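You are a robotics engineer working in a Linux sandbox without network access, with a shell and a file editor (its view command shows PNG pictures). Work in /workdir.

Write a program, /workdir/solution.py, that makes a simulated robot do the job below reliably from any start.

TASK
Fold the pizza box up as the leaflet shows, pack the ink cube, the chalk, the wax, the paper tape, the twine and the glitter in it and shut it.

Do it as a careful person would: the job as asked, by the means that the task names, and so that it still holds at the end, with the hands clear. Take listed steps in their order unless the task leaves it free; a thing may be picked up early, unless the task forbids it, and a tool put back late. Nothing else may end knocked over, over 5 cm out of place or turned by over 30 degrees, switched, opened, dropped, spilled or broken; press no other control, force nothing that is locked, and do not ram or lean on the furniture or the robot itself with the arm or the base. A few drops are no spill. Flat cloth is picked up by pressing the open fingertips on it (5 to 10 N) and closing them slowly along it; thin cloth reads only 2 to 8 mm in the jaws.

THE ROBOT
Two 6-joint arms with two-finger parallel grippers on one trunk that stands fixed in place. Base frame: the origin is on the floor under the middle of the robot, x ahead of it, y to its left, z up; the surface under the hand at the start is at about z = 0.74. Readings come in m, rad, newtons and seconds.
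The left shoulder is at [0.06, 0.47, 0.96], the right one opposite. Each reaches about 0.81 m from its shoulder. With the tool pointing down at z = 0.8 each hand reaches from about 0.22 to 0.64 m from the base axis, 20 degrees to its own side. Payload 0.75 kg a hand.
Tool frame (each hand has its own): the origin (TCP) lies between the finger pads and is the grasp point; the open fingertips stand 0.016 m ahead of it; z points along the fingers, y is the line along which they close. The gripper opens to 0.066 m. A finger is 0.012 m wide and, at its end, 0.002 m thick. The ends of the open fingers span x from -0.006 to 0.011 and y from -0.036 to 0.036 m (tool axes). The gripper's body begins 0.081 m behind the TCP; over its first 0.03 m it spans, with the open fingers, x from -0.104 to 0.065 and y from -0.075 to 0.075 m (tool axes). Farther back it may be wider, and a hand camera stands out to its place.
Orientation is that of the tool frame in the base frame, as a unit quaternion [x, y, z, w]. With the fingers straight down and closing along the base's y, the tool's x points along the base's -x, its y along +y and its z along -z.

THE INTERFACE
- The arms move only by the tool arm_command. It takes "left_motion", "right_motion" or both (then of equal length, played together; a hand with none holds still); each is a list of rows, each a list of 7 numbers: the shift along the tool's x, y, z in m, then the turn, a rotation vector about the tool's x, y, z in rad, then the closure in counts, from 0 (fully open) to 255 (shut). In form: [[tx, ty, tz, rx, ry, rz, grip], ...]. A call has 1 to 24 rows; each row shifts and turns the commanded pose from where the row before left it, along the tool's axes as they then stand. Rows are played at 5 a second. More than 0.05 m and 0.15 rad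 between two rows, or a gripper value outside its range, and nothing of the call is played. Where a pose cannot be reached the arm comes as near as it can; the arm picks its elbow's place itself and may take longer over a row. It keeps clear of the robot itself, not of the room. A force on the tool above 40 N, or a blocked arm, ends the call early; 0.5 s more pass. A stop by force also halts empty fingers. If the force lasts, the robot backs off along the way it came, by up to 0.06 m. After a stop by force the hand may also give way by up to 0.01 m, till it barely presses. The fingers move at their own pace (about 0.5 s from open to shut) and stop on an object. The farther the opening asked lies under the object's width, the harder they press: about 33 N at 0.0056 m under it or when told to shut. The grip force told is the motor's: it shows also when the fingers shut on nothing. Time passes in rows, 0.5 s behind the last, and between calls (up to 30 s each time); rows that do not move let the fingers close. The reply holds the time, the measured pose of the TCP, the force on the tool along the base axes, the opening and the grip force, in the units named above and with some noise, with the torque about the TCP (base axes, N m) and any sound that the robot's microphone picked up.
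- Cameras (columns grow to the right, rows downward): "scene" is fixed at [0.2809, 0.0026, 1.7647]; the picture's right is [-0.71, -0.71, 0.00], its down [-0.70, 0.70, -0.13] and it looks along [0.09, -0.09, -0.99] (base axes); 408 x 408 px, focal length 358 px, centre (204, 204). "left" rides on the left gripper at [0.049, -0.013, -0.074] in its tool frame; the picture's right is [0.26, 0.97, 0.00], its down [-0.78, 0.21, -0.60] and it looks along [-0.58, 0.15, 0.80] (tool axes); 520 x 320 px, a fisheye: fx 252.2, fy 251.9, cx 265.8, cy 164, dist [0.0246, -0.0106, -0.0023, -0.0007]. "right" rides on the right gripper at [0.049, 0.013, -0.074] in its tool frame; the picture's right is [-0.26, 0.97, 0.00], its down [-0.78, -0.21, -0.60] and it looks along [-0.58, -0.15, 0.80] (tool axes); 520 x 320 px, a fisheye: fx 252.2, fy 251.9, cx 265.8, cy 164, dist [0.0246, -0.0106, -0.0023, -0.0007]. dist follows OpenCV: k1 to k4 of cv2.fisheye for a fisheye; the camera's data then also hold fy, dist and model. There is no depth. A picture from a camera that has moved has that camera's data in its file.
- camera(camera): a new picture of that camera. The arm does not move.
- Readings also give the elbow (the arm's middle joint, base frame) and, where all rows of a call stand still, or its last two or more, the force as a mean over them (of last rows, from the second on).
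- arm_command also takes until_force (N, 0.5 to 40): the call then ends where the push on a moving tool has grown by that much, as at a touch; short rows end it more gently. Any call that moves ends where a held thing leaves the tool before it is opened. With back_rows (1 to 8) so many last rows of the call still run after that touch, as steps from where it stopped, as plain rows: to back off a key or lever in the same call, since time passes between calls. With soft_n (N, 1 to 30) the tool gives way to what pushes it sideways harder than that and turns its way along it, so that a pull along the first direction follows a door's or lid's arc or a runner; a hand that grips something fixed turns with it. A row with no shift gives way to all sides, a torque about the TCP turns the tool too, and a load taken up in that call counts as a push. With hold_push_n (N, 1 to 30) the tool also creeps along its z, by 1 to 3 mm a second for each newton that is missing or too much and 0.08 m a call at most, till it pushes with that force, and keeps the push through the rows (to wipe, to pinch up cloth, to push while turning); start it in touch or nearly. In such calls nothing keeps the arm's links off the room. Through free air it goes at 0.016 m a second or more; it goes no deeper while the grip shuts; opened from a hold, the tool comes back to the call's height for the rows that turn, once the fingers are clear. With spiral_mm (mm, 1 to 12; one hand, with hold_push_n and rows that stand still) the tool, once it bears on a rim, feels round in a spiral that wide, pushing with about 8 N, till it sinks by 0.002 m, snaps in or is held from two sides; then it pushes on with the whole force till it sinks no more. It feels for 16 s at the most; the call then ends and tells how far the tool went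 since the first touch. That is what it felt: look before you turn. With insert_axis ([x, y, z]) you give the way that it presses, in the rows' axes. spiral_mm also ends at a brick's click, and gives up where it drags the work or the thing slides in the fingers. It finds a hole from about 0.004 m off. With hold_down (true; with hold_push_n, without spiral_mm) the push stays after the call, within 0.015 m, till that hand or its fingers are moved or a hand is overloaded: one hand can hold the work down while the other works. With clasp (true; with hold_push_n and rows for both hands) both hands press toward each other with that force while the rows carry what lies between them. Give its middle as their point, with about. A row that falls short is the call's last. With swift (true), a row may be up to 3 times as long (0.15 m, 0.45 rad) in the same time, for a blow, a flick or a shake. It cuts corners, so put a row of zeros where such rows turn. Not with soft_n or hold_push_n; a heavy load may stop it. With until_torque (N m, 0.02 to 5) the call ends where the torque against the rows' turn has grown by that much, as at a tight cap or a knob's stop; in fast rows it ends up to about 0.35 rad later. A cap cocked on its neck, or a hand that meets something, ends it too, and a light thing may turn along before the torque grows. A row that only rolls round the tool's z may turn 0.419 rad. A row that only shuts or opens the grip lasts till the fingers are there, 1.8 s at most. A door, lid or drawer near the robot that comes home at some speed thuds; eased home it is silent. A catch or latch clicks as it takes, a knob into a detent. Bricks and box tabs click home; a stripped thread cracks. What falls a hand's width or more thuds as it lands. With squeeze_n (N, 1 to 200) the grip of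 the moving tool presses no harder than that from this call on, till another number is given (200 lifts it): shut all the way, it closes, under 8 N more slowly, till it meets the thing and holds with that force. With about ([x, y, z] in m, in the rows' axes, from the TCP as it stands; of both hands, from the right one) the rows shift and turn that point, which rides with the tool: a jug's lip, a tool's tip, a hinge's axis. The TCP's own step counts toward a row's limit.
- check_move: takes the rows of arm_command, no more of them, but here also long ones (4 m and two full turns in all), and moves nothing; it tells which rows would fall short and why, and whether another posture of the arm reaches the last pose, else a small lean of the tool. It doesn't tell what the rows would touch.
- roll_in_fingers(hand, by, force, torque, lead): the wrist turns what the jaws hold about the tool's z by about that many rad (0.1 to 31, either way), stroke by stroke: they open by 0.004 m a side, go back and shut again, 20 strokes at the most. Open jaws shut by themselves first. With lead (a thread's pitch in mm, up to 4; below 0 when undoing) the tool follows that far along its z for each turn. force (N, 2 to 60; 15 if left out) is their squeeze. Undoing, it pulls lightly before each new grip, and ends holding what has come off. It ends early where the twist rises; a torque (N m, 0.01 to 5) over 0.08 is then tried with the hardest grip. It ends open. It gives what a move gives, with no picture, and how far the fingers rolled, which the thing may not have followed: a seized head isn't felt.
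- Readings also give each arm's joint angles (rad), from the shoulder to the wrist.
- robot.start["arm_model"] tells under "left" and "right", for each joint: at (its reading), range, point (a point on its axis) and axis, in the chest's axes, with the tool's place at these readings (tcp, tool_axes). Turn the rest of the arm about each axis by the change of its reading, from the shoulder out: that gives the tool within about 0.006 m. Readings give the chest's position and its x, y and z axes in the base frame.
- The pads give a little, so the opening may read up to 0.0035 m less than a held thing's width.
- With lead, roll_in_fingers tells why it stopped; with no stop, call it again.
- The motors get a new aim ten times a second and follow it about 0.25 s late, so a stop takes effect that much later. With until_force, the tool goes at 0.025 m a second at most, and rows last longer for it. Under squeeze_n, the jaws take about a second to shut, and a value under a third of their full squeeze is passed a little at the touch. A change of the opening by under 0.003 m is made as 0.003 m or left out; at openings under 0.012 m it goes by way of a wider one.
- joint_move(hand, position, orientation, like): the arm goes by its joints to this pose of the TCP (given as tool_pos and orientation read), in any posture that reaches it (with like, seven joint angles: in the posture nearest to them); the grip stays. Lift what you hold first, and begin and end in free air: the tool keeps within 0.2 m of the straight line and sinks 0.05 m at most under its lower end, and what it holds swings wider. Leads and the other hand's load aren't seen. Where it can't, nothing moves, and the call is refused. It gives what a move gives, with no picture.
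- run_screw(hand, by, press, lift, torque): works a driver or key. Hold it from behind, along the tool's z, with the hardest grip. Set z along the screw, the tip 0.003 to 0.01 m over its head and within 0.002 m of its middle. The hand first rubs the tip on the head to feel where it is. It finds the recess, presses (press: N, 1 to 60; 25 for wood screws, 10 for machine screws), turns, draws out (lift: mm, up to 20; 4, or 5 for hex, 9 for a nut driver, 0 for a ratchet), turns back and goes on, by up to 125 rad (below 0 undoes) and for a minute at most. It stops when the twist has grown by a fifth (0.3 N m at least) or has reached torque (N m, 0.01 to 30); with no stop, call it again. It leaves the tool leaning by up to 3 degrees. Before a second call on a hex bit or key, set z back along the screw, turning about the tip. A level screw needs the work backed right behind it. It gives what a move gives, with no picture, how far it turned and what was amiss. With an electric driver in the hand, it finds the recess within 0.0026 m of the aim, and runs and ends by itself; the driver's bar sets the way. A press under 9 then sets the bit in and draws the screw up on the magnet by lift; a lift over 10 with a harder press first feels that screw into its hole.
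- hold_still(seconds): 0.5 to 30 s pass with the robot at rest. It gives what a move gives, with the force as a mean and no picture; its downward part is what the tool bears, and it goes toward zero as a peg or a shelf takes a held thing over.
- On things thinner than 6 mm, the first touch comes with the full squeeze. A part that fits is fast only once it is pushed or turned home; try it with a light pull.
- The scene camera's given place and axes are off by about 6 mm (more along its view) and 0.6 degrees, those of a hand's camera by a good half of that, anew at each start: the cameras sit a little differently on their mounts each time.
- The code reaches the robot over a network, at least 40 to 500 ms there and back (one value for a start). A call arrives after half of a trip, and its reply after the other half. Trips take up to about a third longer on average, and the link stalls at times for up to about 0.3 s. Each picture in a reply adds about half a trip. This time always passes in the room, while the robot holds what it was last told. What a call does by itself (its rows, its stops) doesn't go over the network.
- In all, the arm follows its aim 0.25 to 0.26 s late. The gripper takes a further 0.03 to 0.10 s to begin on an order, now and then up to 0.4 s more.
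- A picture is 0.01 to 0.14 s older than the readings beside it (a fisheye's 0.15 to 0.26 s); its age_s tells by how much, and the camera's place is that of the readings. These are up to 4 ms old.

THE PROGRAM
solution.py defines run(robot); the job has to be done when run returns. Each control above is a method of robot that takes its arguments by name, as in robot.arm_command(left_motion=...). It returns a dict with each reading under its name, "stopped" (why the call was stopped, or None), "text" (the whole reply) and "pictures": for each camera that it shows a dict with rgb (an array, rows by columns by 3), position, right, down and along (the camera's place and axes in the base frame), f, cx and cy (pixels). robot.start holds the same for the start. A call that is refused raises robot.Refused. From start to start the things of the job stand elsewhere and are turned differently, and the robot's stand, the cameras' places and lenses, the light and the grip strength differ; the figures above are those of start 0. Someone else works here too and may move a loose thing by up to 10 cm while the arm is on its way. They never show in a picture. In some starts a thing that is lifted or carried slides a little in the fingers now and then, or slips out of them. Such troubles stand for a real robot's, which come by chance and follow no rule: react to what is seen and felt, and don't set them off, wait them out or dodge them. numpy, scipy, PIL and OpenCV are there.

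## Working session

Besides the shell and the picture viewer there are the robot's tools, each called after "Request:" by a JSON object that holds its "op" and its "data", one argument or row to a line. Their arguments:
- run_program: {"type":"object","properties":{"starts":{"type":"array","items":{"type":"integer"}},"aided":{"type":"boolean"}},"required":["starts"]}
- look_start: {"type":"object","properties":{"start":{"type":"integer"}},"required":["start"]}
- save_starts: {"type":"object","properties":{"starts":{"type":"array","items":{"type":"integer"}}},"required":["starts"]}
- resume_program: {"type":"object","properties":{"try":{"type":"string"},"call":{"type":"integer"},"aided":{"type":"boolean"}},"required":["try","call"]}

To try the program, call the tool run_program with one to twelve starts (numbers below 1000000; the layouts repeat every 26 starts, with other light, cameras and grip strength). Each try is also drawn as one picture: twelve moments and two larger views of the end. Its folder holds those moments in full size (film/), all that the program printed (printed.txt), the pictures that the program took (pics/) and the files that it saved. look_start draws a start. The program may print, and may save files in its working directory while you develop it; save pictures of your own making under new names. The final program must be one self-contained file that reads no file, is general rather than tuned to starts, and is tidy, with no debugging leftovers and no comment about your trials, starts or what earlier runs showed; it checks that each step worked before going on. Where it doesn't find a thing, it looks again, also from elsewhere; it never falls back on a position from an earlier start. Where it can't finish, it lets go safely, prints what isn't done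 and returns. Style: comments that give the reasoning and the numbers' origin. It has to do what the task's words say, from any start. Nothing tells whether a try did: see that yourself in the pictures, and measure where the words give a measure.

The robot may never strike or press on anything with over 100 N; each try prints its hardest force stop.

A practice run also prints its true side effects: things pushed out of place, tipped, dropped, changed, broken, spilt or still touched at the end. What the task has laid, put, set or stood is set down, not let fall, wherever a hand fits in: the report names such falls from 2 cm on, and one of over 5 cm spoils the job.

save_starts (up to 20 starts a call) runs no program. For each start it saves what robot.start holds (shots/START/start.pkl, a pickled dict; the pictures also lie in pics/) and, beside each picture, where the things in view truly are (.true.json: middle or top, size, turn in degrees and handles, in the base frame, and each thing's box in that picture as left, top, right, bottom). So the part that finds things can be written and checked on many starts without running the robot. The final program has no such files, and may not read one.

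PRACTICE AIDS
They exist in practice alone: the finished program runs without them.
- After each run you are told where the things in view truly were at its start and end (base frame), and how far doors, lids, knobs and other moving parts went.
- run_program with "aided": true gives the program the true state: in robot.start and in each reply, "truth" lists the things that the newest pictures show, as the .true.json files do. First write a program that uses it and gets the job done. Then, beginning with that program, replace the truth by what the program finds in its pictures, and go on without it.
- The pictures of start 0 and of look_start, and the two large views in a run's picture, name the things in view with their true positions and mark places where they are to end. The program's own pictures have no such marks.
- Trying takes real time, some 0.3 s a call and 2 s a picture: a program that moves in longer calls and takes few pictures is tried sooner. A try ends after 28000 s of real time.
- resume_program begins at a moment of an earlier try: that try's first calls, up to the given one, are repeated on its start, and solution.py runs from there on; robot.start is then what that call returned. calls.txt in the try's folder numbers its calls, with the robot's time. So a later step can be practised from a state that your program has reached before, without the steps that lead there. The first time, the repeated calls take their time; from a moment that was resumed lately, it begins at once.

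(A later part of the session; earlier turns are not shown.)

View /workdir/runs/065_start0/flap.png

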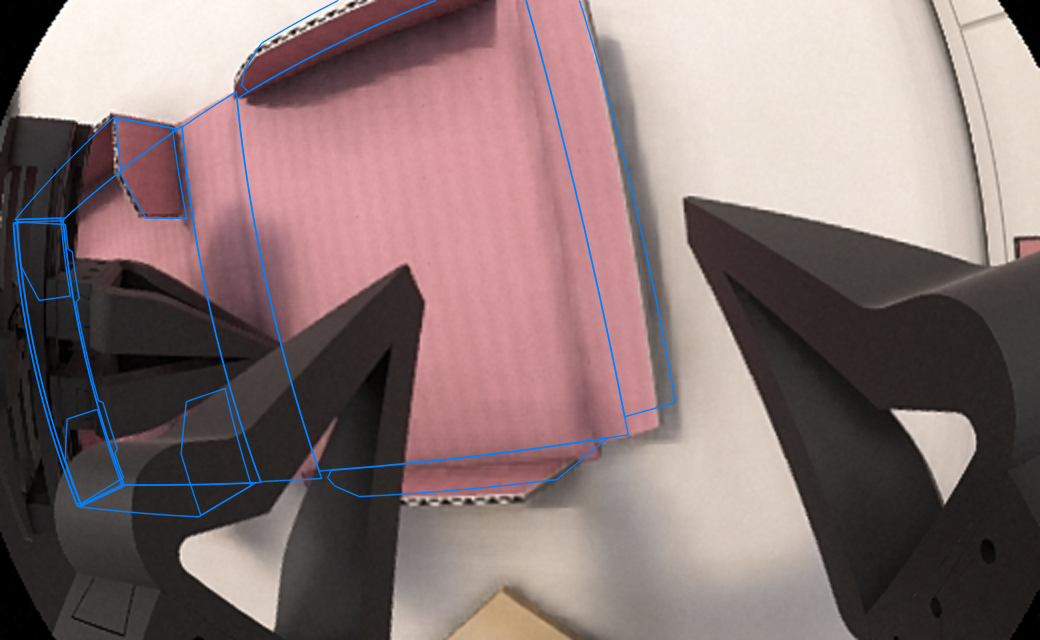

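```bash
cd /workdir && ls && wc -l src/*.py ex/*.py && cat mk.sh last.sh && cat src/10_geom.py src/20_arm.py src/25_hull.py
```

```text
__pycache__
an1.py
an2.py
an3.py
an4.py
an5.py
an6.py
an7.py
boxm.py
cam0.py
ex
fits.pkl
kin.py
last.sh
lay.py
lib0.py
mk.sh
mont.py
old
pics
runs
shots
solution.py
src
start0
t1.py
t2.py
t3.py
t_ik.py
t_lay.py
t_plan.py
v
    73 src/10_geom.py
   150 src/20_arm.py
   110 src/25_hull.py
   148 src/30_box.py
   285 src/40_vision.py
    78 src/50_hands.py
   231 src/60_strokes.py
   140 src/70_job.py
   324 src/80_fold.py
   133 src/dbg.py
    18 ex/c0.py
    35 ex/e1.py
    28 ex/e2.py
    33 ex/e3.py
    24 ex/e4.py
    17 ex/f1.py
    33 ex/f10.py
     9 ex/f11.py
     8 ex/f12.py
    10 ex/f2.py
    16 ex/f3.py
    12 ex/f4.py
    11 ex/f5.py
    22 ex/f6.py
    13 ex/f7.py
     8 ex/f8.py
    11 ex/f9.py
    13 ex/g1.py
    12 ex/g2.py
     7 ex/g3.py
    19 ex/g4.py
    22 ex/s1.py
  2053 total
#!/bin/bash
# usage: mk.sh experiment.py  -> solution.py
cd /workdir; cat src/[0-9]*.py src/dbg.py "$@" > solution.py; python3 -m py_compile solution.py
#!/bin/bash
d=$(ls -d /workdir/runs/* | tail -1); grep -v "^plan" $d/printed.txt | cut -c1-200 | head -${1:-40}
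from collections import namedtuple
from contextlib import suppress
from functools import lru_cache
from itertools import product

import cv2
import numpy as np
from scipy.spatial.transform import Rotation

MM = 0.001
UP = np.array([0.0, 0.0, 1.0])
TABLE_Z = 0.74                       # from the robot's description


class Failed(Exception):
    """A step could not be done."""


class Slipped(Failed):
    """What the fingers held has left them."""


# ---------------------------------------------------------------- geometry

def turn(v):
    """Rotation matrix of a rotation vector."""
    angle = np.sqrt(v[0] * v[0] + v[1] * v[1] + v[2] * v[2])
    return turns(np.asarray(v) / angle, angle) if angle > 1e-12 else np.eye(3)


def turns(axis, angles):
    """Rotation matrices about one unit axis."""
    k = np.array([[0, -axis[2], axis[1]], [axis[2], 0, -axis[0]], [-axis[1], axis[0], 0]])
    angles = np.asarray(angles)[..., None, None]
    return np.eye(3) + np.sin(angles) * k + (1 - np.cos(angles)) * (k @ k)


def turn_of(R):
    return Rotation.from_matrix(R).as_rotvec()


def about(axis, degrees):
    return turns(axis, np.radians(degrees))


def unit(v):
    return np.asarray(v, float) / np.linalg.norm(v)


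def wrap(angle, period=360.0):
    return (angle + period / 2) % period - period / 2


def bearing(v):
    """Compass direction of a vector: degrees from the base's x toward its y."""
    return np.degrees(np.arctan2(v[1], v[0]))


def toward(degrees):
    return np.array([np.cos(np.radians(degrees)), np.sin(np.radians(degrees)), 0.0])


def attitude(heading, lean, back):
    """Tool axes for fingers that lean `lean` degrees from straight down, tips toward the compass direction
    `heading`. Stood upright again, the tool's back (-x, the side away from the camera) would face `back`."""
    return about(toward(heading - 90), lean) @ about(UP, back) @ np.diag([-1.0, 1.0, -1.0])


def block(low, high, step):
    """Points on the faces of an axis-aligned block."""
    ticks = [np.linspace(a, b, int(np.ceil((b - a) / step)) + 1) for a, b in zip(low, high)]
    points = np.stack(np.meshgrid(*ticks), -1).reshape(-1, 3)
    return points[((points == low) | (points == high)).any(1)]


# ---------------------------------------------------------------- arms

TIP = np.array([3.5, 0.0, 16.0]) * MM    # middle of the fingertips' edge in the tool frame
OPEN = 0.066
JOINTS = [0, 1, 3, 4, 5, 6]              # the third of the seven readings is a joint that does not exist
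# The servo stops short of its aim by its friction and hangs below it by the arm's weight. Both were fitted to steps
# in free air: rad, and rad for each N m of weight, with three masses (kg) at the elbow, the wrist and the gripper.
MASSES = np.array([0.6, 0.8, 1.0])
FRICTION = np.array([2.4, 2.5, 4.0, 3.4, 4.0, 3.3]) * 1e-3
FRICTION_BY_WEIGHT = np.array([0.0, 1.2, 0.8, 0.0, 0.0, 0.0]) * 1e-3
SAG_BY_WEIGHT = np.array([0.0, 2.1, 1.65, 0.0, 0.0, 0.0]) * 1e-3
STIFFNESS = np.array([80.0, 160.0, 120.0, 35.0, 40.0, 20.0])   # N m/rad, from pushes on the table

# Where the middle of the fingertips is to be, the tool's axes, the opening, and the force (N) to push with there.
Aim = namedtuple("Aim", "p R width push", defaults=[None])


class Chain:
    """Kinematics of one arm, from the model that the robot gives: a turret, two links and a ball wrist."""

    def __init__(self, model, chest, chest_axes):
        frame = np.array(chest_axes).T
        self.low, self.high = np.array(model["range"])[JOINTS].T
        self.points = np.array(model["point"])[JOINTS] @ frame.T + chest
        self.axes = np.array([frame @ unit(a) for a in np.array(model["axis"])[JOINTS]])
        self.tcp = frame @ model["tcp"] + chest
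        self.tool = frame @ Rotation.from_matrix(np.array(model["tool_axes"]).T).as_matrix()
        self.tcp, self.tool, self.points, self.axes = self.links(-np.array(model["at"])[JOINTS], np.zeros(3))
        self.shoulder, elbow, wrist = self.points[[1, 2, 4]]
        self.wrist_in_tool = self.tool.T @ (wrist - self.tcp) - TIP
        self.down = -np.sign(self.axes[0, 2]) * self.axes[0]
        self.ahead = np.cross(self.down, self.axes[1])
        # The two links as complex numbers in the arm's plane: real part outward, imaginary part downward.
        plane = self.ahead + 1j * self.down
        self.upper, self.fore = (elbow - self.shoulder) @ plane, (wrist - elbow) @ plane

    def links(self, q, point=TIP):
        """For joint angles (..., 6): a point of the tool, the tool's axes, and each joint's point and axis."""
        R, t, points, axes = np.broadcast_to(np.eye(3), q.shape[:-1] + (3, 3)), 0.0, [], []
        for i in range(6):
            points.append(R @ self.points[i] + t)
            axes.append(R @ self.axes[i])
            R = R @ turns(self.axes[i], q[..., i])
            t = points[i] - R @ self.points[i]
        tool = R @ self.tool
        return R @ self.tcp + t + tool @ point, tool, np.stack(points, -2), np.stack(axes, -2)

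    def jacobian(self, q, point=TIP):
        p, _, points, axes = self.links(q, point)
        return np.cross(axes, p - points).T

    def weight(self, q):
        """The torque of the arm's own weight on each joint."""
        p, R, points, axes = self.links(q)
        masses = np.array([points[2], points[4], p - 0.14 * R[:, 2]])
        carried = np.arange(6) < np.array([[2], [4], [6]])
        return -9.8 * MASSES @ (np.cross(axes, masses[:, None] - points)[..., 2] * carried)

    def solve(self, p, R):
        """Joint angles, elbow up and wrist bent down, for poses of the fingertips; and the room (m; 1 rad counts as
        0.1 m) that is left to the arm's reach, its joint limits and the straight wrist."""
        wrist = p + R @ self.wrist_in_tool - self.shoulder
        ahead, aside = wrist @ self.ahead, wrist @ np.cross(self.axes[0], self.ahead)
        target = np.hypot(ahead, aside) + 1j * (wrist @ self.down)
        a, b = abs(self.upper), abs(self.fore)
        bend = np.arccos(np.clip((abs(target) ** 2 - a * a - b * b) / (2 * a * b), -1, 1))
        q1, q3 = np.arctan2(aside, ahead), bend - np.angle(self.fore / self.upper)
        q2 = np.angle(target / (self.upper + self.fore * np.exp(1j * q3)))
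        arm = turns(self.axes[0], q1) @ turns(self.axes[1], q2 + q3)
        basis = np.array([np.cross(self.axes[4], self.axes[3]), self.axes[4], self.axes[3]])
        M = basis @ np.swapaxes(arm, -1, -2) @ R @ self.tool.T @ basis.T
        q = np.stack([q1, q2, q3, np.arctan2(M[..., 1, 2], M[..., 0, 2]), np.arccos(np.clip(M[..., 2, 2], -1, 1)),
                      np.arctan2(M[..., 2, 1], -M[..., 2, 0]) * np.sign(self.axes[5] @ self.axes[3])], -1)
        limits = np.minimum(np.minimum(q - self.low, self.high - q).min(-1) - 0.12, q[..., 4] - 0.2)
        return q, np.minimum(a + b - 0.008 - abs(target), 0.1 * limits)


class Arm:
    """One arm. Poses are those of the fingertips, as they truly lie."""

    def __init__(self, name, start):
        self.name = name
        self.side = 1 if name == "left" else -1
        self.chain = Chain(start["arm_model"][name], start["chest position"], start["chest axes"])
        self.offset = np.zeros(6)              # true joint angles minus their readings
        self.width = OPEN
        self.read(start)
        self.restart(self.q)

    def restart(self, q):
        self.wanted = q.copy()                 # the readings that the last aim asks for
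        self.way = np.zeros(6)                 # which way each joint last moved
        self.command = self.drive(None)        # joint angles of the pose that the robot was last told
        self.in_step = False                   # whether those are known exactly

    def drive(self, push):
        """The command that holds the wanted angles against weight and friction and pushes with a force."""
        weight = self.chain.weight(self.wanted)
        command = self.wanted - SAG_BY_WEIGHT * weight + self.way * (FRICTION + FRICTION_BY_WEIGHT * np.abs(weight))
        return command if push is None else command + self.chain.jacobian(self.wanted).T @ push / STIFFNESS

    def read(self, reply):
        q = np.array(reply[self.name + "_joint angles"])[JOINTS]
        # The joint readings are rounded to 1 mrad; the position reading is finer.
        at, J = self.chain.links(q, np.zeros(3))[0], self.chain.jacobian(q, np.zeros(3))
        self.q = q + J.T @ np.linalg.solve(J @ J.T + 0.02 * np.eye(3), reply[self.name + "_tool_pos"] - at)
        self.opening = reply[self.name + "_opening"]
        self.force = np.array(reply[self.name + "_wrist_force"])

    @property
    def now(self):
        return Aim(*self.chain.links(self.q + self.offset)[:2], self.opening)

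    @property
    def goal(self):
        return Aim(*self.chain.links(self.wanted + self.offset)[:2], self.width)

    def solve(self, aims):
        """Joint angles for a list of aims and the least room that they leave."""
        q, room = self.chain.solve(np.array([a.p for a in aims]), np.array([a.R for a in aims]))
        flips = len(q) > 1 and np.abs(np.diff(q, axis=0)).max() > 3.0       # a joint would pass its stop
        return q, -1.0 if flips else room.min()

    def commands(self, aims):
        """Joint commands and openings that make the soft joints follow the aims and push as they ask."""
        if aims[0].p is None:                  # stay, and only change the push
            return [(self.drive(aim.push), aim.width) for aim in aims]
        postures, room = self.solve(aims)
        if room < -0.007:
            raise Failed(f"the {self.name} hand cannot reach {np.round(aims[-1].p, 3)}")
        there, out = self.wanted, []
        for q, aim in zip(postures, aims):
            self.wanted, self.width = q - self.offset, aim.width
            moves = np.abs(self.wanted - there) > 0.001
            self.way = np.where(moves, np.sign(self.wanted - there), self.way)
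            there = np.where(moves, self.wanted, there)
            out.append((self.drive(aim.push), aim.width))
        return out

    def step(self, command):
        """The shift and turn, in the tool's axes, from the last command to this one."""
        p, R, _, _ = self.chain.links(np.array([self.command, command]), np.zeros(3))
        return R[0].T @ (p[1] - p[0]), turn_of(R[0].T @ R[1])

    def row(self, command, width):
        shift, rotation = self.step(command)
        self.command = command
        return [*map(float, shift), *map(float, rotation), int(round(255 * np.clip(1 - width / OPEN, 0, 1)))]


# ---------------------------------------------------------------- room

# The gripper's outline (mm; h is the height behind the fingertips), felt out with check_move at the base plate.
FINGER_H = np.array([0.0, 16, 36, 56, 66, 90]) * MM
FINGER_THICK = np.array([2.0, 8.5, 16.5, 24, 25.5, 28.5]) * MM
FINGER_FRONT = np.array([5.2, 8.5, 11.5, 17.5, 24.5, 28.5]) * MM
FINGER_BACK = np.array([5.2, 10.5, 18, 25.5, 29, 30]) * MM
# Rail, motor and wrist, hand camera, and the block on the tool's back: lowest and highest corner (x, y, h).
BODY = np.array([[(-32, -75, 92), (32, 75, 130)], [(-36, -36, 100), (36, 36, 250)],
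                 [(25, -28, 88), (62, 28, 135)], [(-119, -26, 110), (-30, 26, 175)]]) * MM
BODY_POINTS = np.vstack([block(low, high, 0.035) for low, high in BODY])
FOREARM = 0.04
# The base plate overhangs the table; the robot refuses to come nearer to it than this.
PLATE_X, PLATE_Z = 0.176, 0.837
PLATE_EDGE = np.array([(PLATE_X, y, PLATE_Z) for y in np.arange(-0.5, 0.5, 0.008)])
FLIP = np.array([1, 1, -1])


@lru_cache(maxsize=200)
def finger_points(width, height=FINGER_H[-1], count=10):
    """Points on the fingers' edges up to this height behind their tips (tool axes, from the middle of the tips)."""
    h = np.linspace(0, height, count)
    xs = (np.interp(h, FINGER_H, FINGER_FRONT), -np.interp(h, FINGER_H, FINGER_BACK))
    ys = (width / 2 + 0 * h, width / 2 + np.interp(h, FINGER_H, FINGER_THICK))
    return np.vstack([np.c_[x, side * y, -h] for x, y, side in product(xs, ys, (1, -1))])


def hand_points(aim):
    return aim.p + np.vstack([finger_points(aim.width), BODY_POINTS * FLIP]) @ aim.R.T


def arm_points(arm, aims):
    """Points on the hand and the forearm at these aims."""
    joints = arm.chain.links(arm.solve(aims)[0])[2]
    ring = np.vstack([np.eye(3), -np.eye(3)]) * FOREARM
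    forearm = [j[4] + (j[2] - j[4]) * s + ring for j in joints for s in np.linspace(0, 0.6, 6)]
    return np.vstack([hand_points(aim) for aim in aims] + forearm)


def hand_gap(aim, points):
    """About how far the nearest of the points stays from the hand; below 0 inside it."""
    local = (points - aim.p) @ aim.R * FLIP
    local = local[(np.abs(local - [-0.03, 0, 0.125]) < [0.13, 0.115, 0.165]).all(1)]
    if not len(local):
        return 0.04
    x, y, h = local[:, 0], np.abs(local[:, 1]) - aim.width / 2, local[:, 2]
    finger = np.max([x - np.interp(h, FINGER_H, FINGER_FRONT), -x - np.interp(h, FINGER_H, FINGER_BACK),
                     -y, y - np.interp(h, FINGER_H, FINGER_THICK), -h, h - FINGER_H[-1]], 0)
    body = np.maximum(BODY[:, 0, None] - local, local - BODY[:, 1, None]).max(-1)
    return min(finger.min(), body.min(), 0.04)


def tight(share):
    """The cost of having only this share of the room that is wanted."""
    return max(0.0, 1 - share) ** 2 + 2 * (share < 0)


def crowding(arm, aims, obstacles, far, limit=np.inf):
    """How tight it gets for an arm along the aims: 0 with all the room it wants, over 3 where it would touch or not
    reach. The leaflet leans back from x = far. The reckoning ends early once the limit is passed."""
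    postures, room = arm.solve(aims)
    if room < 0:
        return 10 - 100 * room
    own = np.array([hand_points(aim) for aim in aims])
    x, z = own[..., 0], own[..., 2]
    cost = (tight(room / 0.015) + tight((far + 0.25 * (z - TABLE_Z) - x).min() / 0.01)
            + tight((z[:, -len(BODY_POINTS):].min() - TABLE_Z) / 0.02))
    if cost < limit and np.maximum(x - PLATE_X, z - PLATE_Z).min() < 0.05:
        # The robot keeps clear of itself by its readings, which put the hand a centimetre or so from where it is.
        read = [Aim(p, R, aim.width) for p, R, aim in zip(*arm.chain.links(postures - arm.offset)[:2], aims)]
        cost += tight(min(min(hand_gap(aim, PLATE_EDGE), np.max(hand_points(aim)[:, ::2] - [PLATE_X, PLATE_Z], 1).min())
                          for aim in read) / 0.008)
    for obstacle in obstacles:
        if cost < limit:
            cost += obstacle.cost(arm, aims, postures)
    return cost


class Obstacle:
    """Points that a hand and its forearm are to stay clear of: by `wanted` if they can, and by `least` at any rate."""

    def __init__(self, points, wanted, least=0.0):
        self.points, self.wanted, self.least = points, wanted, least
        self.high = points[points[:, 2] > TABLE_Z + 0.06]

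    def cost(self, arm, aims, postures):
        gap = min(hand_gap(aim, self.points) for aim in aims)
        for elbow, wrist in arm.chain.links(postures)[2][:, [2, 4]] if len(self.high) else []:
            along = np.clip((self.high - wrist) @ (elbow - wrist) / np.sum((elbow - wrist) ** 2), 0, 1)
            gap = min(gap, np.linalg.norm(self.high - wrist - np.outer(along, elbow - wrist), axis=1).min() - FOREARM)
        return tight((gap - self.least) / (self.wanted - self.least))


def arm_obstacle(arm, aims):
    return Obstacle(arm_points(arm, aims), 0.028, 0.005)


def cheapest(options, cost, count=1, limit=np.inf):
    """The best few (total, option) of pairs (price, option), where cost(option, limit) >= 0 adds to the price."""
    best = []
    for price, option in sorted(options, key=lambda pair: pair[0]):
        if price >= limit:
            break
        total = price + cost(option, limit - price)
        if total < limit:
            best = sorted(best + [(total, option)], key=lambda pair: pair[0])[:count]
            limit = best[-1][0] if len(best) == count else limit
    return best
```

```bash
cd /workdir && cat src/30_box.py src/40_vision.py
```

```text
# ---------------------------------------------------------------- the box

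# The blank in its own frame (mm): origin in the middle of the floor panel, x toward the lid, y to the left.
# Measured from pictures of the flat blank. "+" is the left part of a pair, "-" the right one.
CARD = 3 * MM
HALF_X, HALF_Y, WALL = 69.0, 86.5, 39.0


def _both(half):
    return half + _mirror(half)


def _mirror(outline):
    return [(x, -y) for x, y in outline[::-1]]


def _panels():
    """Name: (parent, a point of the crease, its axis, outline)."""
    panels = {"floor": (None, None, None, _both([(-69, 86.5), (69, 86.5)])),
              "front": ("floor", (-69, 0), (0, 1), _both([(-108, 86), (-69, 86)])),
              "top": ("front", (-108, 0), (0, 1), _both([(-115, 84), (-108, 84)])),
              "inner": ("top", (-115, 0), (0, 1),
                        _both([(-152, 31), (-155, 33), (-155, 63), (-152, 65), (-152, 81), (-115, 84)])),
              "back": ("floor", (69, 0), (0, -1), _both([(69, 86), (108, 86)])),
              "lid": ("back", (108, 0), (0, -1), _both([(108, 82.5), (237, 82.5)])),
              "flap": ("lid", (237, 0), (0, -1), _both([(237, 76), (268, 66)]))}
    for sign, mark, shape in ((1, "+", list), (-1, "-", _mirror)):
        panels["side" + mark] = ("floor", (0, sign * 86.5), (sign, 0),
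                                 shape([(-65.5, 86.5), (65.5, 86.5), (65.5, 125.5), (-65.5, 125.5)]))
        panels["front ear" + mark] = ("side" + mark, (-65.5, 0), (0, 1),
                                      shape([(-65.5, 90), (-65.5, 124), (-94, 124), (-116, 114), (-116, 90)]))
        panels["back ear" + mark] = ("side" + mark, (65.5, 0), (0, -1),
                                     shape([(65.5, 90), (112.5, 90), (112.5, 114), (93, 124), (65.5, 124)]))
        panels["wing" + mark] = ("lid", (0, sign * 82.5), (sign, 0),
                                 shape([(115, 82.5), (230, 82.5), (218, 113.5), (150, 113.5), (131, 102), (120, 92)]))
    return panels


PANELS = _panels()
NAMES = list(PANELS)
CREASES = NAMES[1:]


def panel_frames(angles):
    """Where each panel lies in the box frame (z = 0 in the middle of the floor's card) at these crease angles."""
    frames = {"floor": (np.eye(3), np.zeros(3))}
    for name in CREASES:
        parent, point, axis, _ = PANELS[name]
        r = turn(np.radians(angles[name]) * np.array([*axis, 0.0]))
        c = np.array([*point, 0.0]) * MM
        R, t = frames[parent]
        frames[name] = (R @ r, t + R @ (c - r @ c))
    return frames


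def _along_outline(name, step, phase):
    """Points on a panel's outline and the outline's direction there."""
    corners = np.array([(*c, 0.0) for c in PANELS[name][3]])
    points, ways = [], []
    for a, b in zip(corners, np.roll(corners, -1, 0)):
        count = max(1, int(np.linalg.norm(b - a) / step))
        for s in (np.arange(count) + phase) / count:
            points.append((a + (b - a) * s) * MM)
            ways.append(unit(b - a))
    return np.array(points), np.array(ways)


def _over_face(name):
    """Points all over a panel."""
    corners = np.float32(PANELS[name][3])
    grid = product(*(np.arange(a, b, 10) for a, b in zip(corners.min(0), corners.max(0))))
    inside = [(x * MM, y * MM, 0) for x, y in grid if cv2.pointPolygonTest(corners, (x, y), True) > 4]
    return np.vstack([_along_outline(name, 5, 0.0)[0], np.reshape(inside, (-1, 3))])


def carried_by(name):
    """A panel and all that hang on it."""
    return [name] + [part for child in CREASES if PANELS[child][0] == name for part in carried_by(child)]


FACES = {name: _over_face(name) for name in NAMES}
RINGS = {name: _along_outline(name, 10, 0.0)[0] for name in NAMES}
_rims = [_along_outline(name, 4, 0.5) for name in NAMES]
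RIM_POINTS = np.vstack([points for points, _ in _rims])
RIM_WAYS = np.vstack([ways for _, ways in _rims])
RIM_PANEL = np.concatenate([np.full(len(points), i) for i, (points, _) in enumerate(_rims)])


class Box:
    """The box as it is believed to lie: pose of its floor and crease angles in degrees."""

    def __init__(self, origin, axes, angles):
        self.origin, self.axes, self.angles = origin, axes, angles
        frames = panel_frames(angles)
        self.turns = np.array([axes @ frames[name][0] for name in NAMES])
        self.shifts = np.array([axes @ frames[name][1] + origin for name in NAMES])

    def place(self, points, panels):
        """Points of the flat blank, each on its panel, in the base frame."""
        return np.einsum("nij,nj->ni", self.turns[panels], points) + self.shifts[panels]

    def on(self, name, points):
        i = NAMES.index(name)
        return np.asarray(points) @ self.turns[i].T + self.shifts[i]

    def bent(self, changes):
        return Box(self.origin, self.axes, {**self.angles, **changes})

    def standing(self, names=NAMES):
        """Points on these panels that stand off the table."""
        points = np.vstack([self.on(name, FACES[name]) for name in names])
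        return points[points[:, 2] > TABLE_Z + 2 * CARD]

    def at(self, x, y, z):
        """A point given in mm in the box frame, z counted from the table."""
        return self.origin + self.axes @ np.array([x * MM, y * MM, z * MM - CARD / 2])

    def local(self, p):
        return ((np.asarray(p) - self.origin) @ self.axes + [0, 0, CARD / 2]) / MM

    @property
    def yaw(self):
        return np.degrees(np.arctan2(self.axes[1, 0], self.axes[0, 0]))


class Crease:
    """A crease's own axes: along it, out over its flap as that lay flat, and up from the panel it hangs on."""

    def __init__(self, box, name):
        parent, point, axis, _ = PANELS[name]
        frame = box.turns[NAMES.index(parent)]
        self.origin = box.on(parent, np.array([*point, 0]) * MM)
        self.axis, self.along, self.up = frame @ [*axis, 0], frame @ np.abs([*axis, 0]), frame[:, 2]
        self.out = np.cross(self.up, self.axis)

    def way(self, degrees):
        return np.cos(np.radians(degrees)) * self.out + np.sin(np.radians(degrees)) * self.up

    def face(self, station, radius, degrees):
        """A point on the flap's outer face (mm along the crease and away from it) at this angle."""
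        return self.origin + (station * self.along + radius * self.way(degrees)) * MM + self.way(degrees - 90) * CARD / 2

    def angle(self, point):
        """The flap's angle when its outer face passes through the point."""
        u, v = (point - self.origin) @ self.out, (point - self.origin) @ self.up
        return wrap(np.degrees(np.arctan2(v, u) + np.arcsin(min(1, CARD / 2 / np.hypot(u, v)))) - 90) + 90


# ---------------------------------------------------------------- pictures

class View:
    """A camera's lens, place and axes (columns: right, down, along)."""

    def __init__(self, picture, position=None, axes=None):
        self.picture = picture
        self.shape = picture["rgb"].shape[:2]
        self.position = np.array(picture["position"]) if position is None else position
        self.axes = np.array([picture[k] for k in ("right", "down", "along")]).T if axes is None else axes

    def project(self, points):
        c, d = self.picture, (points - self.position) @ self.axes
        x, y, z = d[..., 0], d[..., 1], d[..., 2]
        if c.get("model") != "fisheye":
            return np.stack([c["cx"] + c["f"] * x / z, c["cy"] + c["f"] * y / z], -1)
        r = np.hypot(x, y) + 1e-12
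        t = np.arctan2(r, z)
        t2, k = np.minimum(t * t, 2.5), c["dist"]
        scale = t * (1 + t2 * (k[0] + t2 * (k[1] + t2 * (k[2] + t2 * k[3])))) / r
        return np.stack([c["cx"] + c["f"] * scale * x, c["cy"] + c["fy"] * scale * y], -1)

    def moved(self, x):
        """The view shifted by x[:3] and turned about itself by x[3:] (base axes)."""
        return View(self.picture, self.position + x[:3], turn(x[3:]) @ self.axes)


def sample(image, uv):
    uv = uv.astype(np.float32)
    if uv.ndim == 2:
        return sample(image, uv[:, None])[:, 0]
    return cv2.remap(image, uv[..., 0], uv[..., 1], cv2.INTER_LINEAR)


class Colours:
    """What the edge finders need of a picture. Pink card has more red and blue than green; table and wood do not."""

    def __init__(self, rgb):
        f = cv2.GaussianBlur(rgb.astype(np.float32), (0, 0), 0.7)
        red, green, blue = f[..., 0], f[..., 1], f[..., 2]
        self.light = f.mean(-1)
        self.chroma = red + blue - 2 * green
        self.pink = np.log((red + 4) * (blue + 4) / (green + 4) ** 2)


def box_mask(view, box):
    mask = np.zeros(view.shape, np.uint8)
    for name in NAMES:
        for z in (-CARD / 2, 0, CARD / 2):
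            uv = view.project(box.on(name, RINGS[name] + [0, 0, z]))
            cv2.fillPoly(mask, [np.round(np.clip(uv, -2000, 2000) * 8).astype(np.int32)], 1, shift=3)
    return mask


def silhouette(view, box):
    """Points of the card's rim that show against the background: blank point, panel, pixel, outward normal."""
    mask = box_mask(view, box).astype(np.float32)
    half = np.array([0, 0, CARD / 2])
    upper, lower, ahead = (view.project(box.place(RIM_POINTS + d, RIM_PANEL))
                           for d in (half, -half, half + RIM_WAYS * MM))
    way = ahead - upper
    way /= np.linalg.norm(way, axis=1)[:, None] + 1e-12
    found = []
    for sign in (1, -1):
        normal = sign * np.c_[way[:, 1], -way[:, 0]]
        top = ((upper - lower) * normal).sum(1) > 0
        uv = np.where(top[:, None], upper, lower)
        keep = ((sample(mask, uv + 2 * normal) < 0.2) & (sample(mask, uv + 3.5 * normal) < 0.2)
                & (sample(mask, uv - 1.5 * normal) > 0.8)
                & (uv > 4).all(1) & (uv < np.array(view.shape[::-1]) - 5).all(1))
        points = RIM_POINTS + np.outer(np.where(top, 1, -1), half)
        found.append((points[keep], RIM_PANEL[keep], uv[keep], normal[keep]))
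    return [np.concatenate(part) for part in zip(*found)]


def best_peak(score, slope, steps):
    """Per row, the step of the best-scored peak of the slope, refined by a parabola; and whether there is one."""
    score = score.copy()
    score[:, 1:-1] *= (slope[:, 1:-1] >= slope[:, :-2]) & (slope[:, 1:-1] >= slope[:, 2:])
    score[:, [0, -1]] = 0
    rows, j = np.arange(len(score)), np.clip(score.argmax(1), 1, len(steps) - 2)
    a, b, c = slope[rows, j - 1], slope[rows, j], slope[rows, j + 1]
    return steps[j] + 0.5 * np.clip(0.5 * (a - c) / (a - 2 * b + c - 1e-6), -1, 1), score[rows, j] > 0


def card_edges(colours, uv, normal, reach):
    """How far along each normal pink gives way to a background that is not a dark part of the robot."""
    steps = np.arange(-reach - 3, reach + 3.01, 0.5)
    line = uv[:, None] + steps[None, :, None] * normal[:, None]
    chroma, light, pink = (sample(m, line) for m in (colours.chroma, colours.light, colours.pink))
    slope = chroma[:, 4:-8] - chroma[:, 8:-4]
    good = ((pink[:, :-12] > 0.3) & (pink[:, 12:] < 0.25) & (slope > 8)
            & (light[:, 12:] > 0.8 * light[:, :-12]) & (light[:, :-12] > 45))
    return best_peak(good * slope / (1 + (steps[6:-6] / reach) ** 2), slope, steps[6:-6])


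def _finger_rim():
    """Points and directions on the outline of the open fingers' last 2 cm as their camera sees it (tool frame)."""
    a, b = np.array([8.7, 33, 16]), np.array([-1.7, 33, 16])
    points, ways = [], []
    for p, q, count in ((a + [2.35, 13.9, -20], a, 8), (a, b, 6), (b, b + [-6.95, 1.83, -20], 8)):
        for s in np.linspace(0.18, 0.82, count):
            points += [(p + (q - p) * s) * MM * [1, side, 1] for side in (1, -1)]
            ways += [unit(q - p) * [side, 1, side] for side in (1, -1)]
    return np.array(points), np.array(ways)


FINGER_POINTS, FINGER_WAYS = _finger_rim()


def finger_edges(colours, view, reach):
    """Where the dark fingers end in a view that is given in the tool frame: pixel, normal, found."""
    uv = view.project(FINGER_POINTS)
    way = view.project(FINGER_POINTS + FINGER_WAYS * MM) - uv
    normal = np.c_[-way[:, 1], way[:, 0]] / np.linalg.norm(way, axis=1)[:, None]
    steps = np.arange(-reach - 2, reach + 2.01, 0.5)
    light = sample(colours.light, uv[:, None] + steps[None, :, None] * normal[:, None])
    slope = light[:, 6:-2] - light[:, 2:-6]
    shift, found = best_peak(slope * (slope > 15) * (light[:, :-8] < 75), slope, steps[4:-4])
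    return uv + shift[:, None] * normal, normal, found


def mount(side):
    """Place and axes of a hand's camera in the tool frame, as the robot's description gives them."""
    along = unit([-0.5765, side * 0.1523, 0.8028])
    down = unit(np.cross(along, [side * 0.2554, 0.9668, 0.0]))
    return np.array([48.5, -side * 12.8, -74.0]) * MM, np.array([np.cross(down, along), down, along]).T


# ---------------------------------------------------------------- the estimate

class Estimate:
    """One Gaussian belief about all that is not known exactly: each arm's joint offsets, each camera's error, the
    pose of the box and its crease angles. Every picture refines all of it by the box's outline."""

    JOINT = {"left": slice(0, 6), "right": slice(6, 12)}
    CAMERA = {"left": slice(12, 18), "right": slice(18, 24), "scene": slice(24, 30)}
    POSE = slice(30, 36)                 # shift, then tilts about the base's x and y, then yaw
    ANGLES = slice(36, 36 + len(CREASES))

    def __init__(self, arms):
        self.arms = arms
        self.mean = np.zeros(self.ANGLES.stop)
        self.mean[self.POSE][2] = TABLE_Z + CARD / 2
        joints = [0.015, 0.015, 0.015, 0.04, 0.04, 0.04]
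        hand_camera = [0.0035] * 3 + [0.005] * 3
        self.cov = np.diag(np.array(2 * joints + 2 * hand_camera + [0.008] * 3 + [0.011] * 3
                                    + [0.03, 0.03, 0.001, 0.002, 0.002, 0.1] + [0.005] * len(CREASES)) ** 2)

    def box(self, mean=None):
        mean = self.mean if mean is None else mean
        pose = mean[self.POSE]
        return Box(pose[:3].copy(), turn([pose[3], pose[4], 0]) @ turn(UP * pose[5]),
                   dict(zip(CREASES, np.degrees(mean[self.ANGLES]))))

    def believed(self):
        key = self.mean.tobytes()
        if getattr(self, "cached", (None,))[0] != key:
            self.cached = key, self.box()
        return self.cached[1]

    def index(self, crease):
        return self.ANGLES.start + CREASES.index(crease)

    def forget(self, index, value, spread):
        self.mean[index] = value
        self.cov[index, :] = self.cov[:, index] = 0
        self.cov[index, index] = spread ** 2

    def expect(self, crease, degrees, spread):
        self.forget(self.index(crease), np.radians(degrees), np.radians(spread))

    def spread(self, crease):
        return np.degrees(np.sqrt(self.cov[self.index(crease), self.index(crease)]))

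    def loosen(self, shift, yaw):
        """The box may have moved by about so much (m, degrees)."""
        for i, spread in ((0, shift), (1, shift), (5, np.radians(yaw))):
            self.cov[self.POSE.start + i, self.POSE.start + i] += spread ** 2

    def drift(self, arm):
        """The joints' offsets change a little with the posture."""
        part = np.arange(len(self.mean))[self.JOINT[arm.name]]
        self.cov[part, part] += 0.001 ** 2

    def view(self, camera, picture, mean=None, q=None):
        """The camera as it truly lay; for a hand's camera q are the joint readings (found from the picture)."""
        mean = self.mean if mean is None else mean
        error = mean[self.CAMERA[camera]]
        if camera == "scene":
            return View(picture).moved(error)
        arm = self.arms[camera]
        q = self.joints_at(camera, picture) if q is None else q
        position, axes = mount(arm.side)
        p, R, _, _ = arm.chain.links(q + mean[self.JOINT[camera]], position + error[:3])
        return View(picture, p, R @ turn(error[3:]) @ axes)

    def joints_at(self, camera, picture):
        arm, given = self.arms[camera], View(picture)
        position, axes = mount(arm.side)
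        tool = Rotation.from_matrix(given.axes @ axes.T).as_matrix()
        return arm.chain.solve(given.position + tool @ (TIP - position), tool)[0]

    def see_fingers(self, camera, picture):
        """Refine a hand camera's place on its mount by where it shows the wide open fingers."""
        colours, part = Colours(picture["rgb"]), self.CAMERA[camera]
        position, axes = mount(self.arms[camera].side)
        mean = self.mean.copy()

        def view(error):
            return View(picture, position + error[:3], turn(error[3:]) @ axes)

        for reach in (24, 14, 8, 5, 3):
            target, normal, found = finger_edges(colours, view(mean[part]), reach)

            def residual(error):
                return ((view(error).project(FINGER_POINTS) - target) * normal).sum(1)[found]

            for _ in range(3):
                r = residual(mean[part])
                J = np.zeros((len(r), len(mean)))
                J[:, part] = np.transpose([residual(mean[part] + 1e-5 * e) - r for e in np.eye(6)]) / 1e-5
                mean, cov = gauss_newton(self.mean, self.cov, mean, r, J, max(0.6, reach / 5))
        if (np.abs(r) < 1).sum() < 26:
            return False
        self.mean, self.cov = mean, cov
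        return True

    def see_box(self, camera, picture, reaches=(12, 8, 5, 3, 3)):
        """Fit the belief to the box's outline in a picture. Gives the share of the expected outline that was found."""
        colours, size = Colours(picture["rgb"]), len(self.mean)
        q = None if camera == "scene" else self.joints_at(camera, picture)
        # Six more unknowns hold for this picture alone: play in the joints moves the camera a little.
        play = np.array([0.0005] * 3 + [0.002] * 3) * (0.2 if camera == "scene" else 1.0)
        prior, prior_cov = np.r_[self.mean, np.zeros(6)], np.diag(np.r_[np.zeros(size), play ** 2])
        prior_cov[:size, :size] = self.cov
        mean = prior.copy()
        own = [*range(size)[self.CAMERA[camera]], *range(size, size + 6)]
        if q is not None:
            own += range(size)[self.JOINT[camera]]

        def view(m):
            return self.view(camera, picture, m, q).moved(m[size:])

        def nudged(i):
            m = mean.copy()
            m[i] += 1e-5
            return m

        for reach in reaches:
            points, panels, uv, normal = silhouette(view(mean), self.box(mean))
            if len(points) < 10:
                return 0.0
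            shift, found = card_edges(colours, uv, normal, reach)
            if found.sum() < 10:
                return 0.0
            target = (uv + shift[:, None] * normal)[found]
            points, panels, normal = points[found], panels[found], normal[found]
            for repeat in range(3):
                seen_from, places = view(mean), self.box(mean).place(points, panels)
                r = ((seen_from.project(places) - target) * normal).sum(1)
                if repeat == 0:
                    J = np.zeros((len(r), len(mean)))
                    for i in own:
                        J[:, i] = ((view(nudged(i)).project(places) - target) * normal).sum(1) - r
                    for i in range(self.POSE.start, size):
                        there = self.box(nudged(i)).place(points, panels)
                        J[:, i] = ((seen_from.project(there) - target) * normal).sum(1) - r
                    J /= 1e-5
                mean, cov = gauss_newton(prior, prior_cov, mean, r, J, max(0.6, reach / 5))
        self.last = (view(mean), self.box(mean), target, r)
        self.mean, self.cov = mean[:size], cov[:size, :size]
        for name, arm in self.arms.items():
            arm.offset = self.mean[self.JOINT[name]].copy()
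        return (np.abs(r) < 1.2).sum() / len(found)


def gauss_newton(prior, prior_cov, mean, residual, J, noise):
    """One step toward the best fit. Far residuals count little; neighbours on an edge count as a third each."""
    weight = 1 / (1 + (residual / noise) ** 2) / noise ** 2 / 3
    information = np.linalg.inv(prior_cov)
    cov = np.linalg.inv(information + J.T @ (J * weight[:, None]))
    return mean - cov @ (J.T @ (weight * residual) + information @ (mean - prior)), (cov + cov.T) / 2
```

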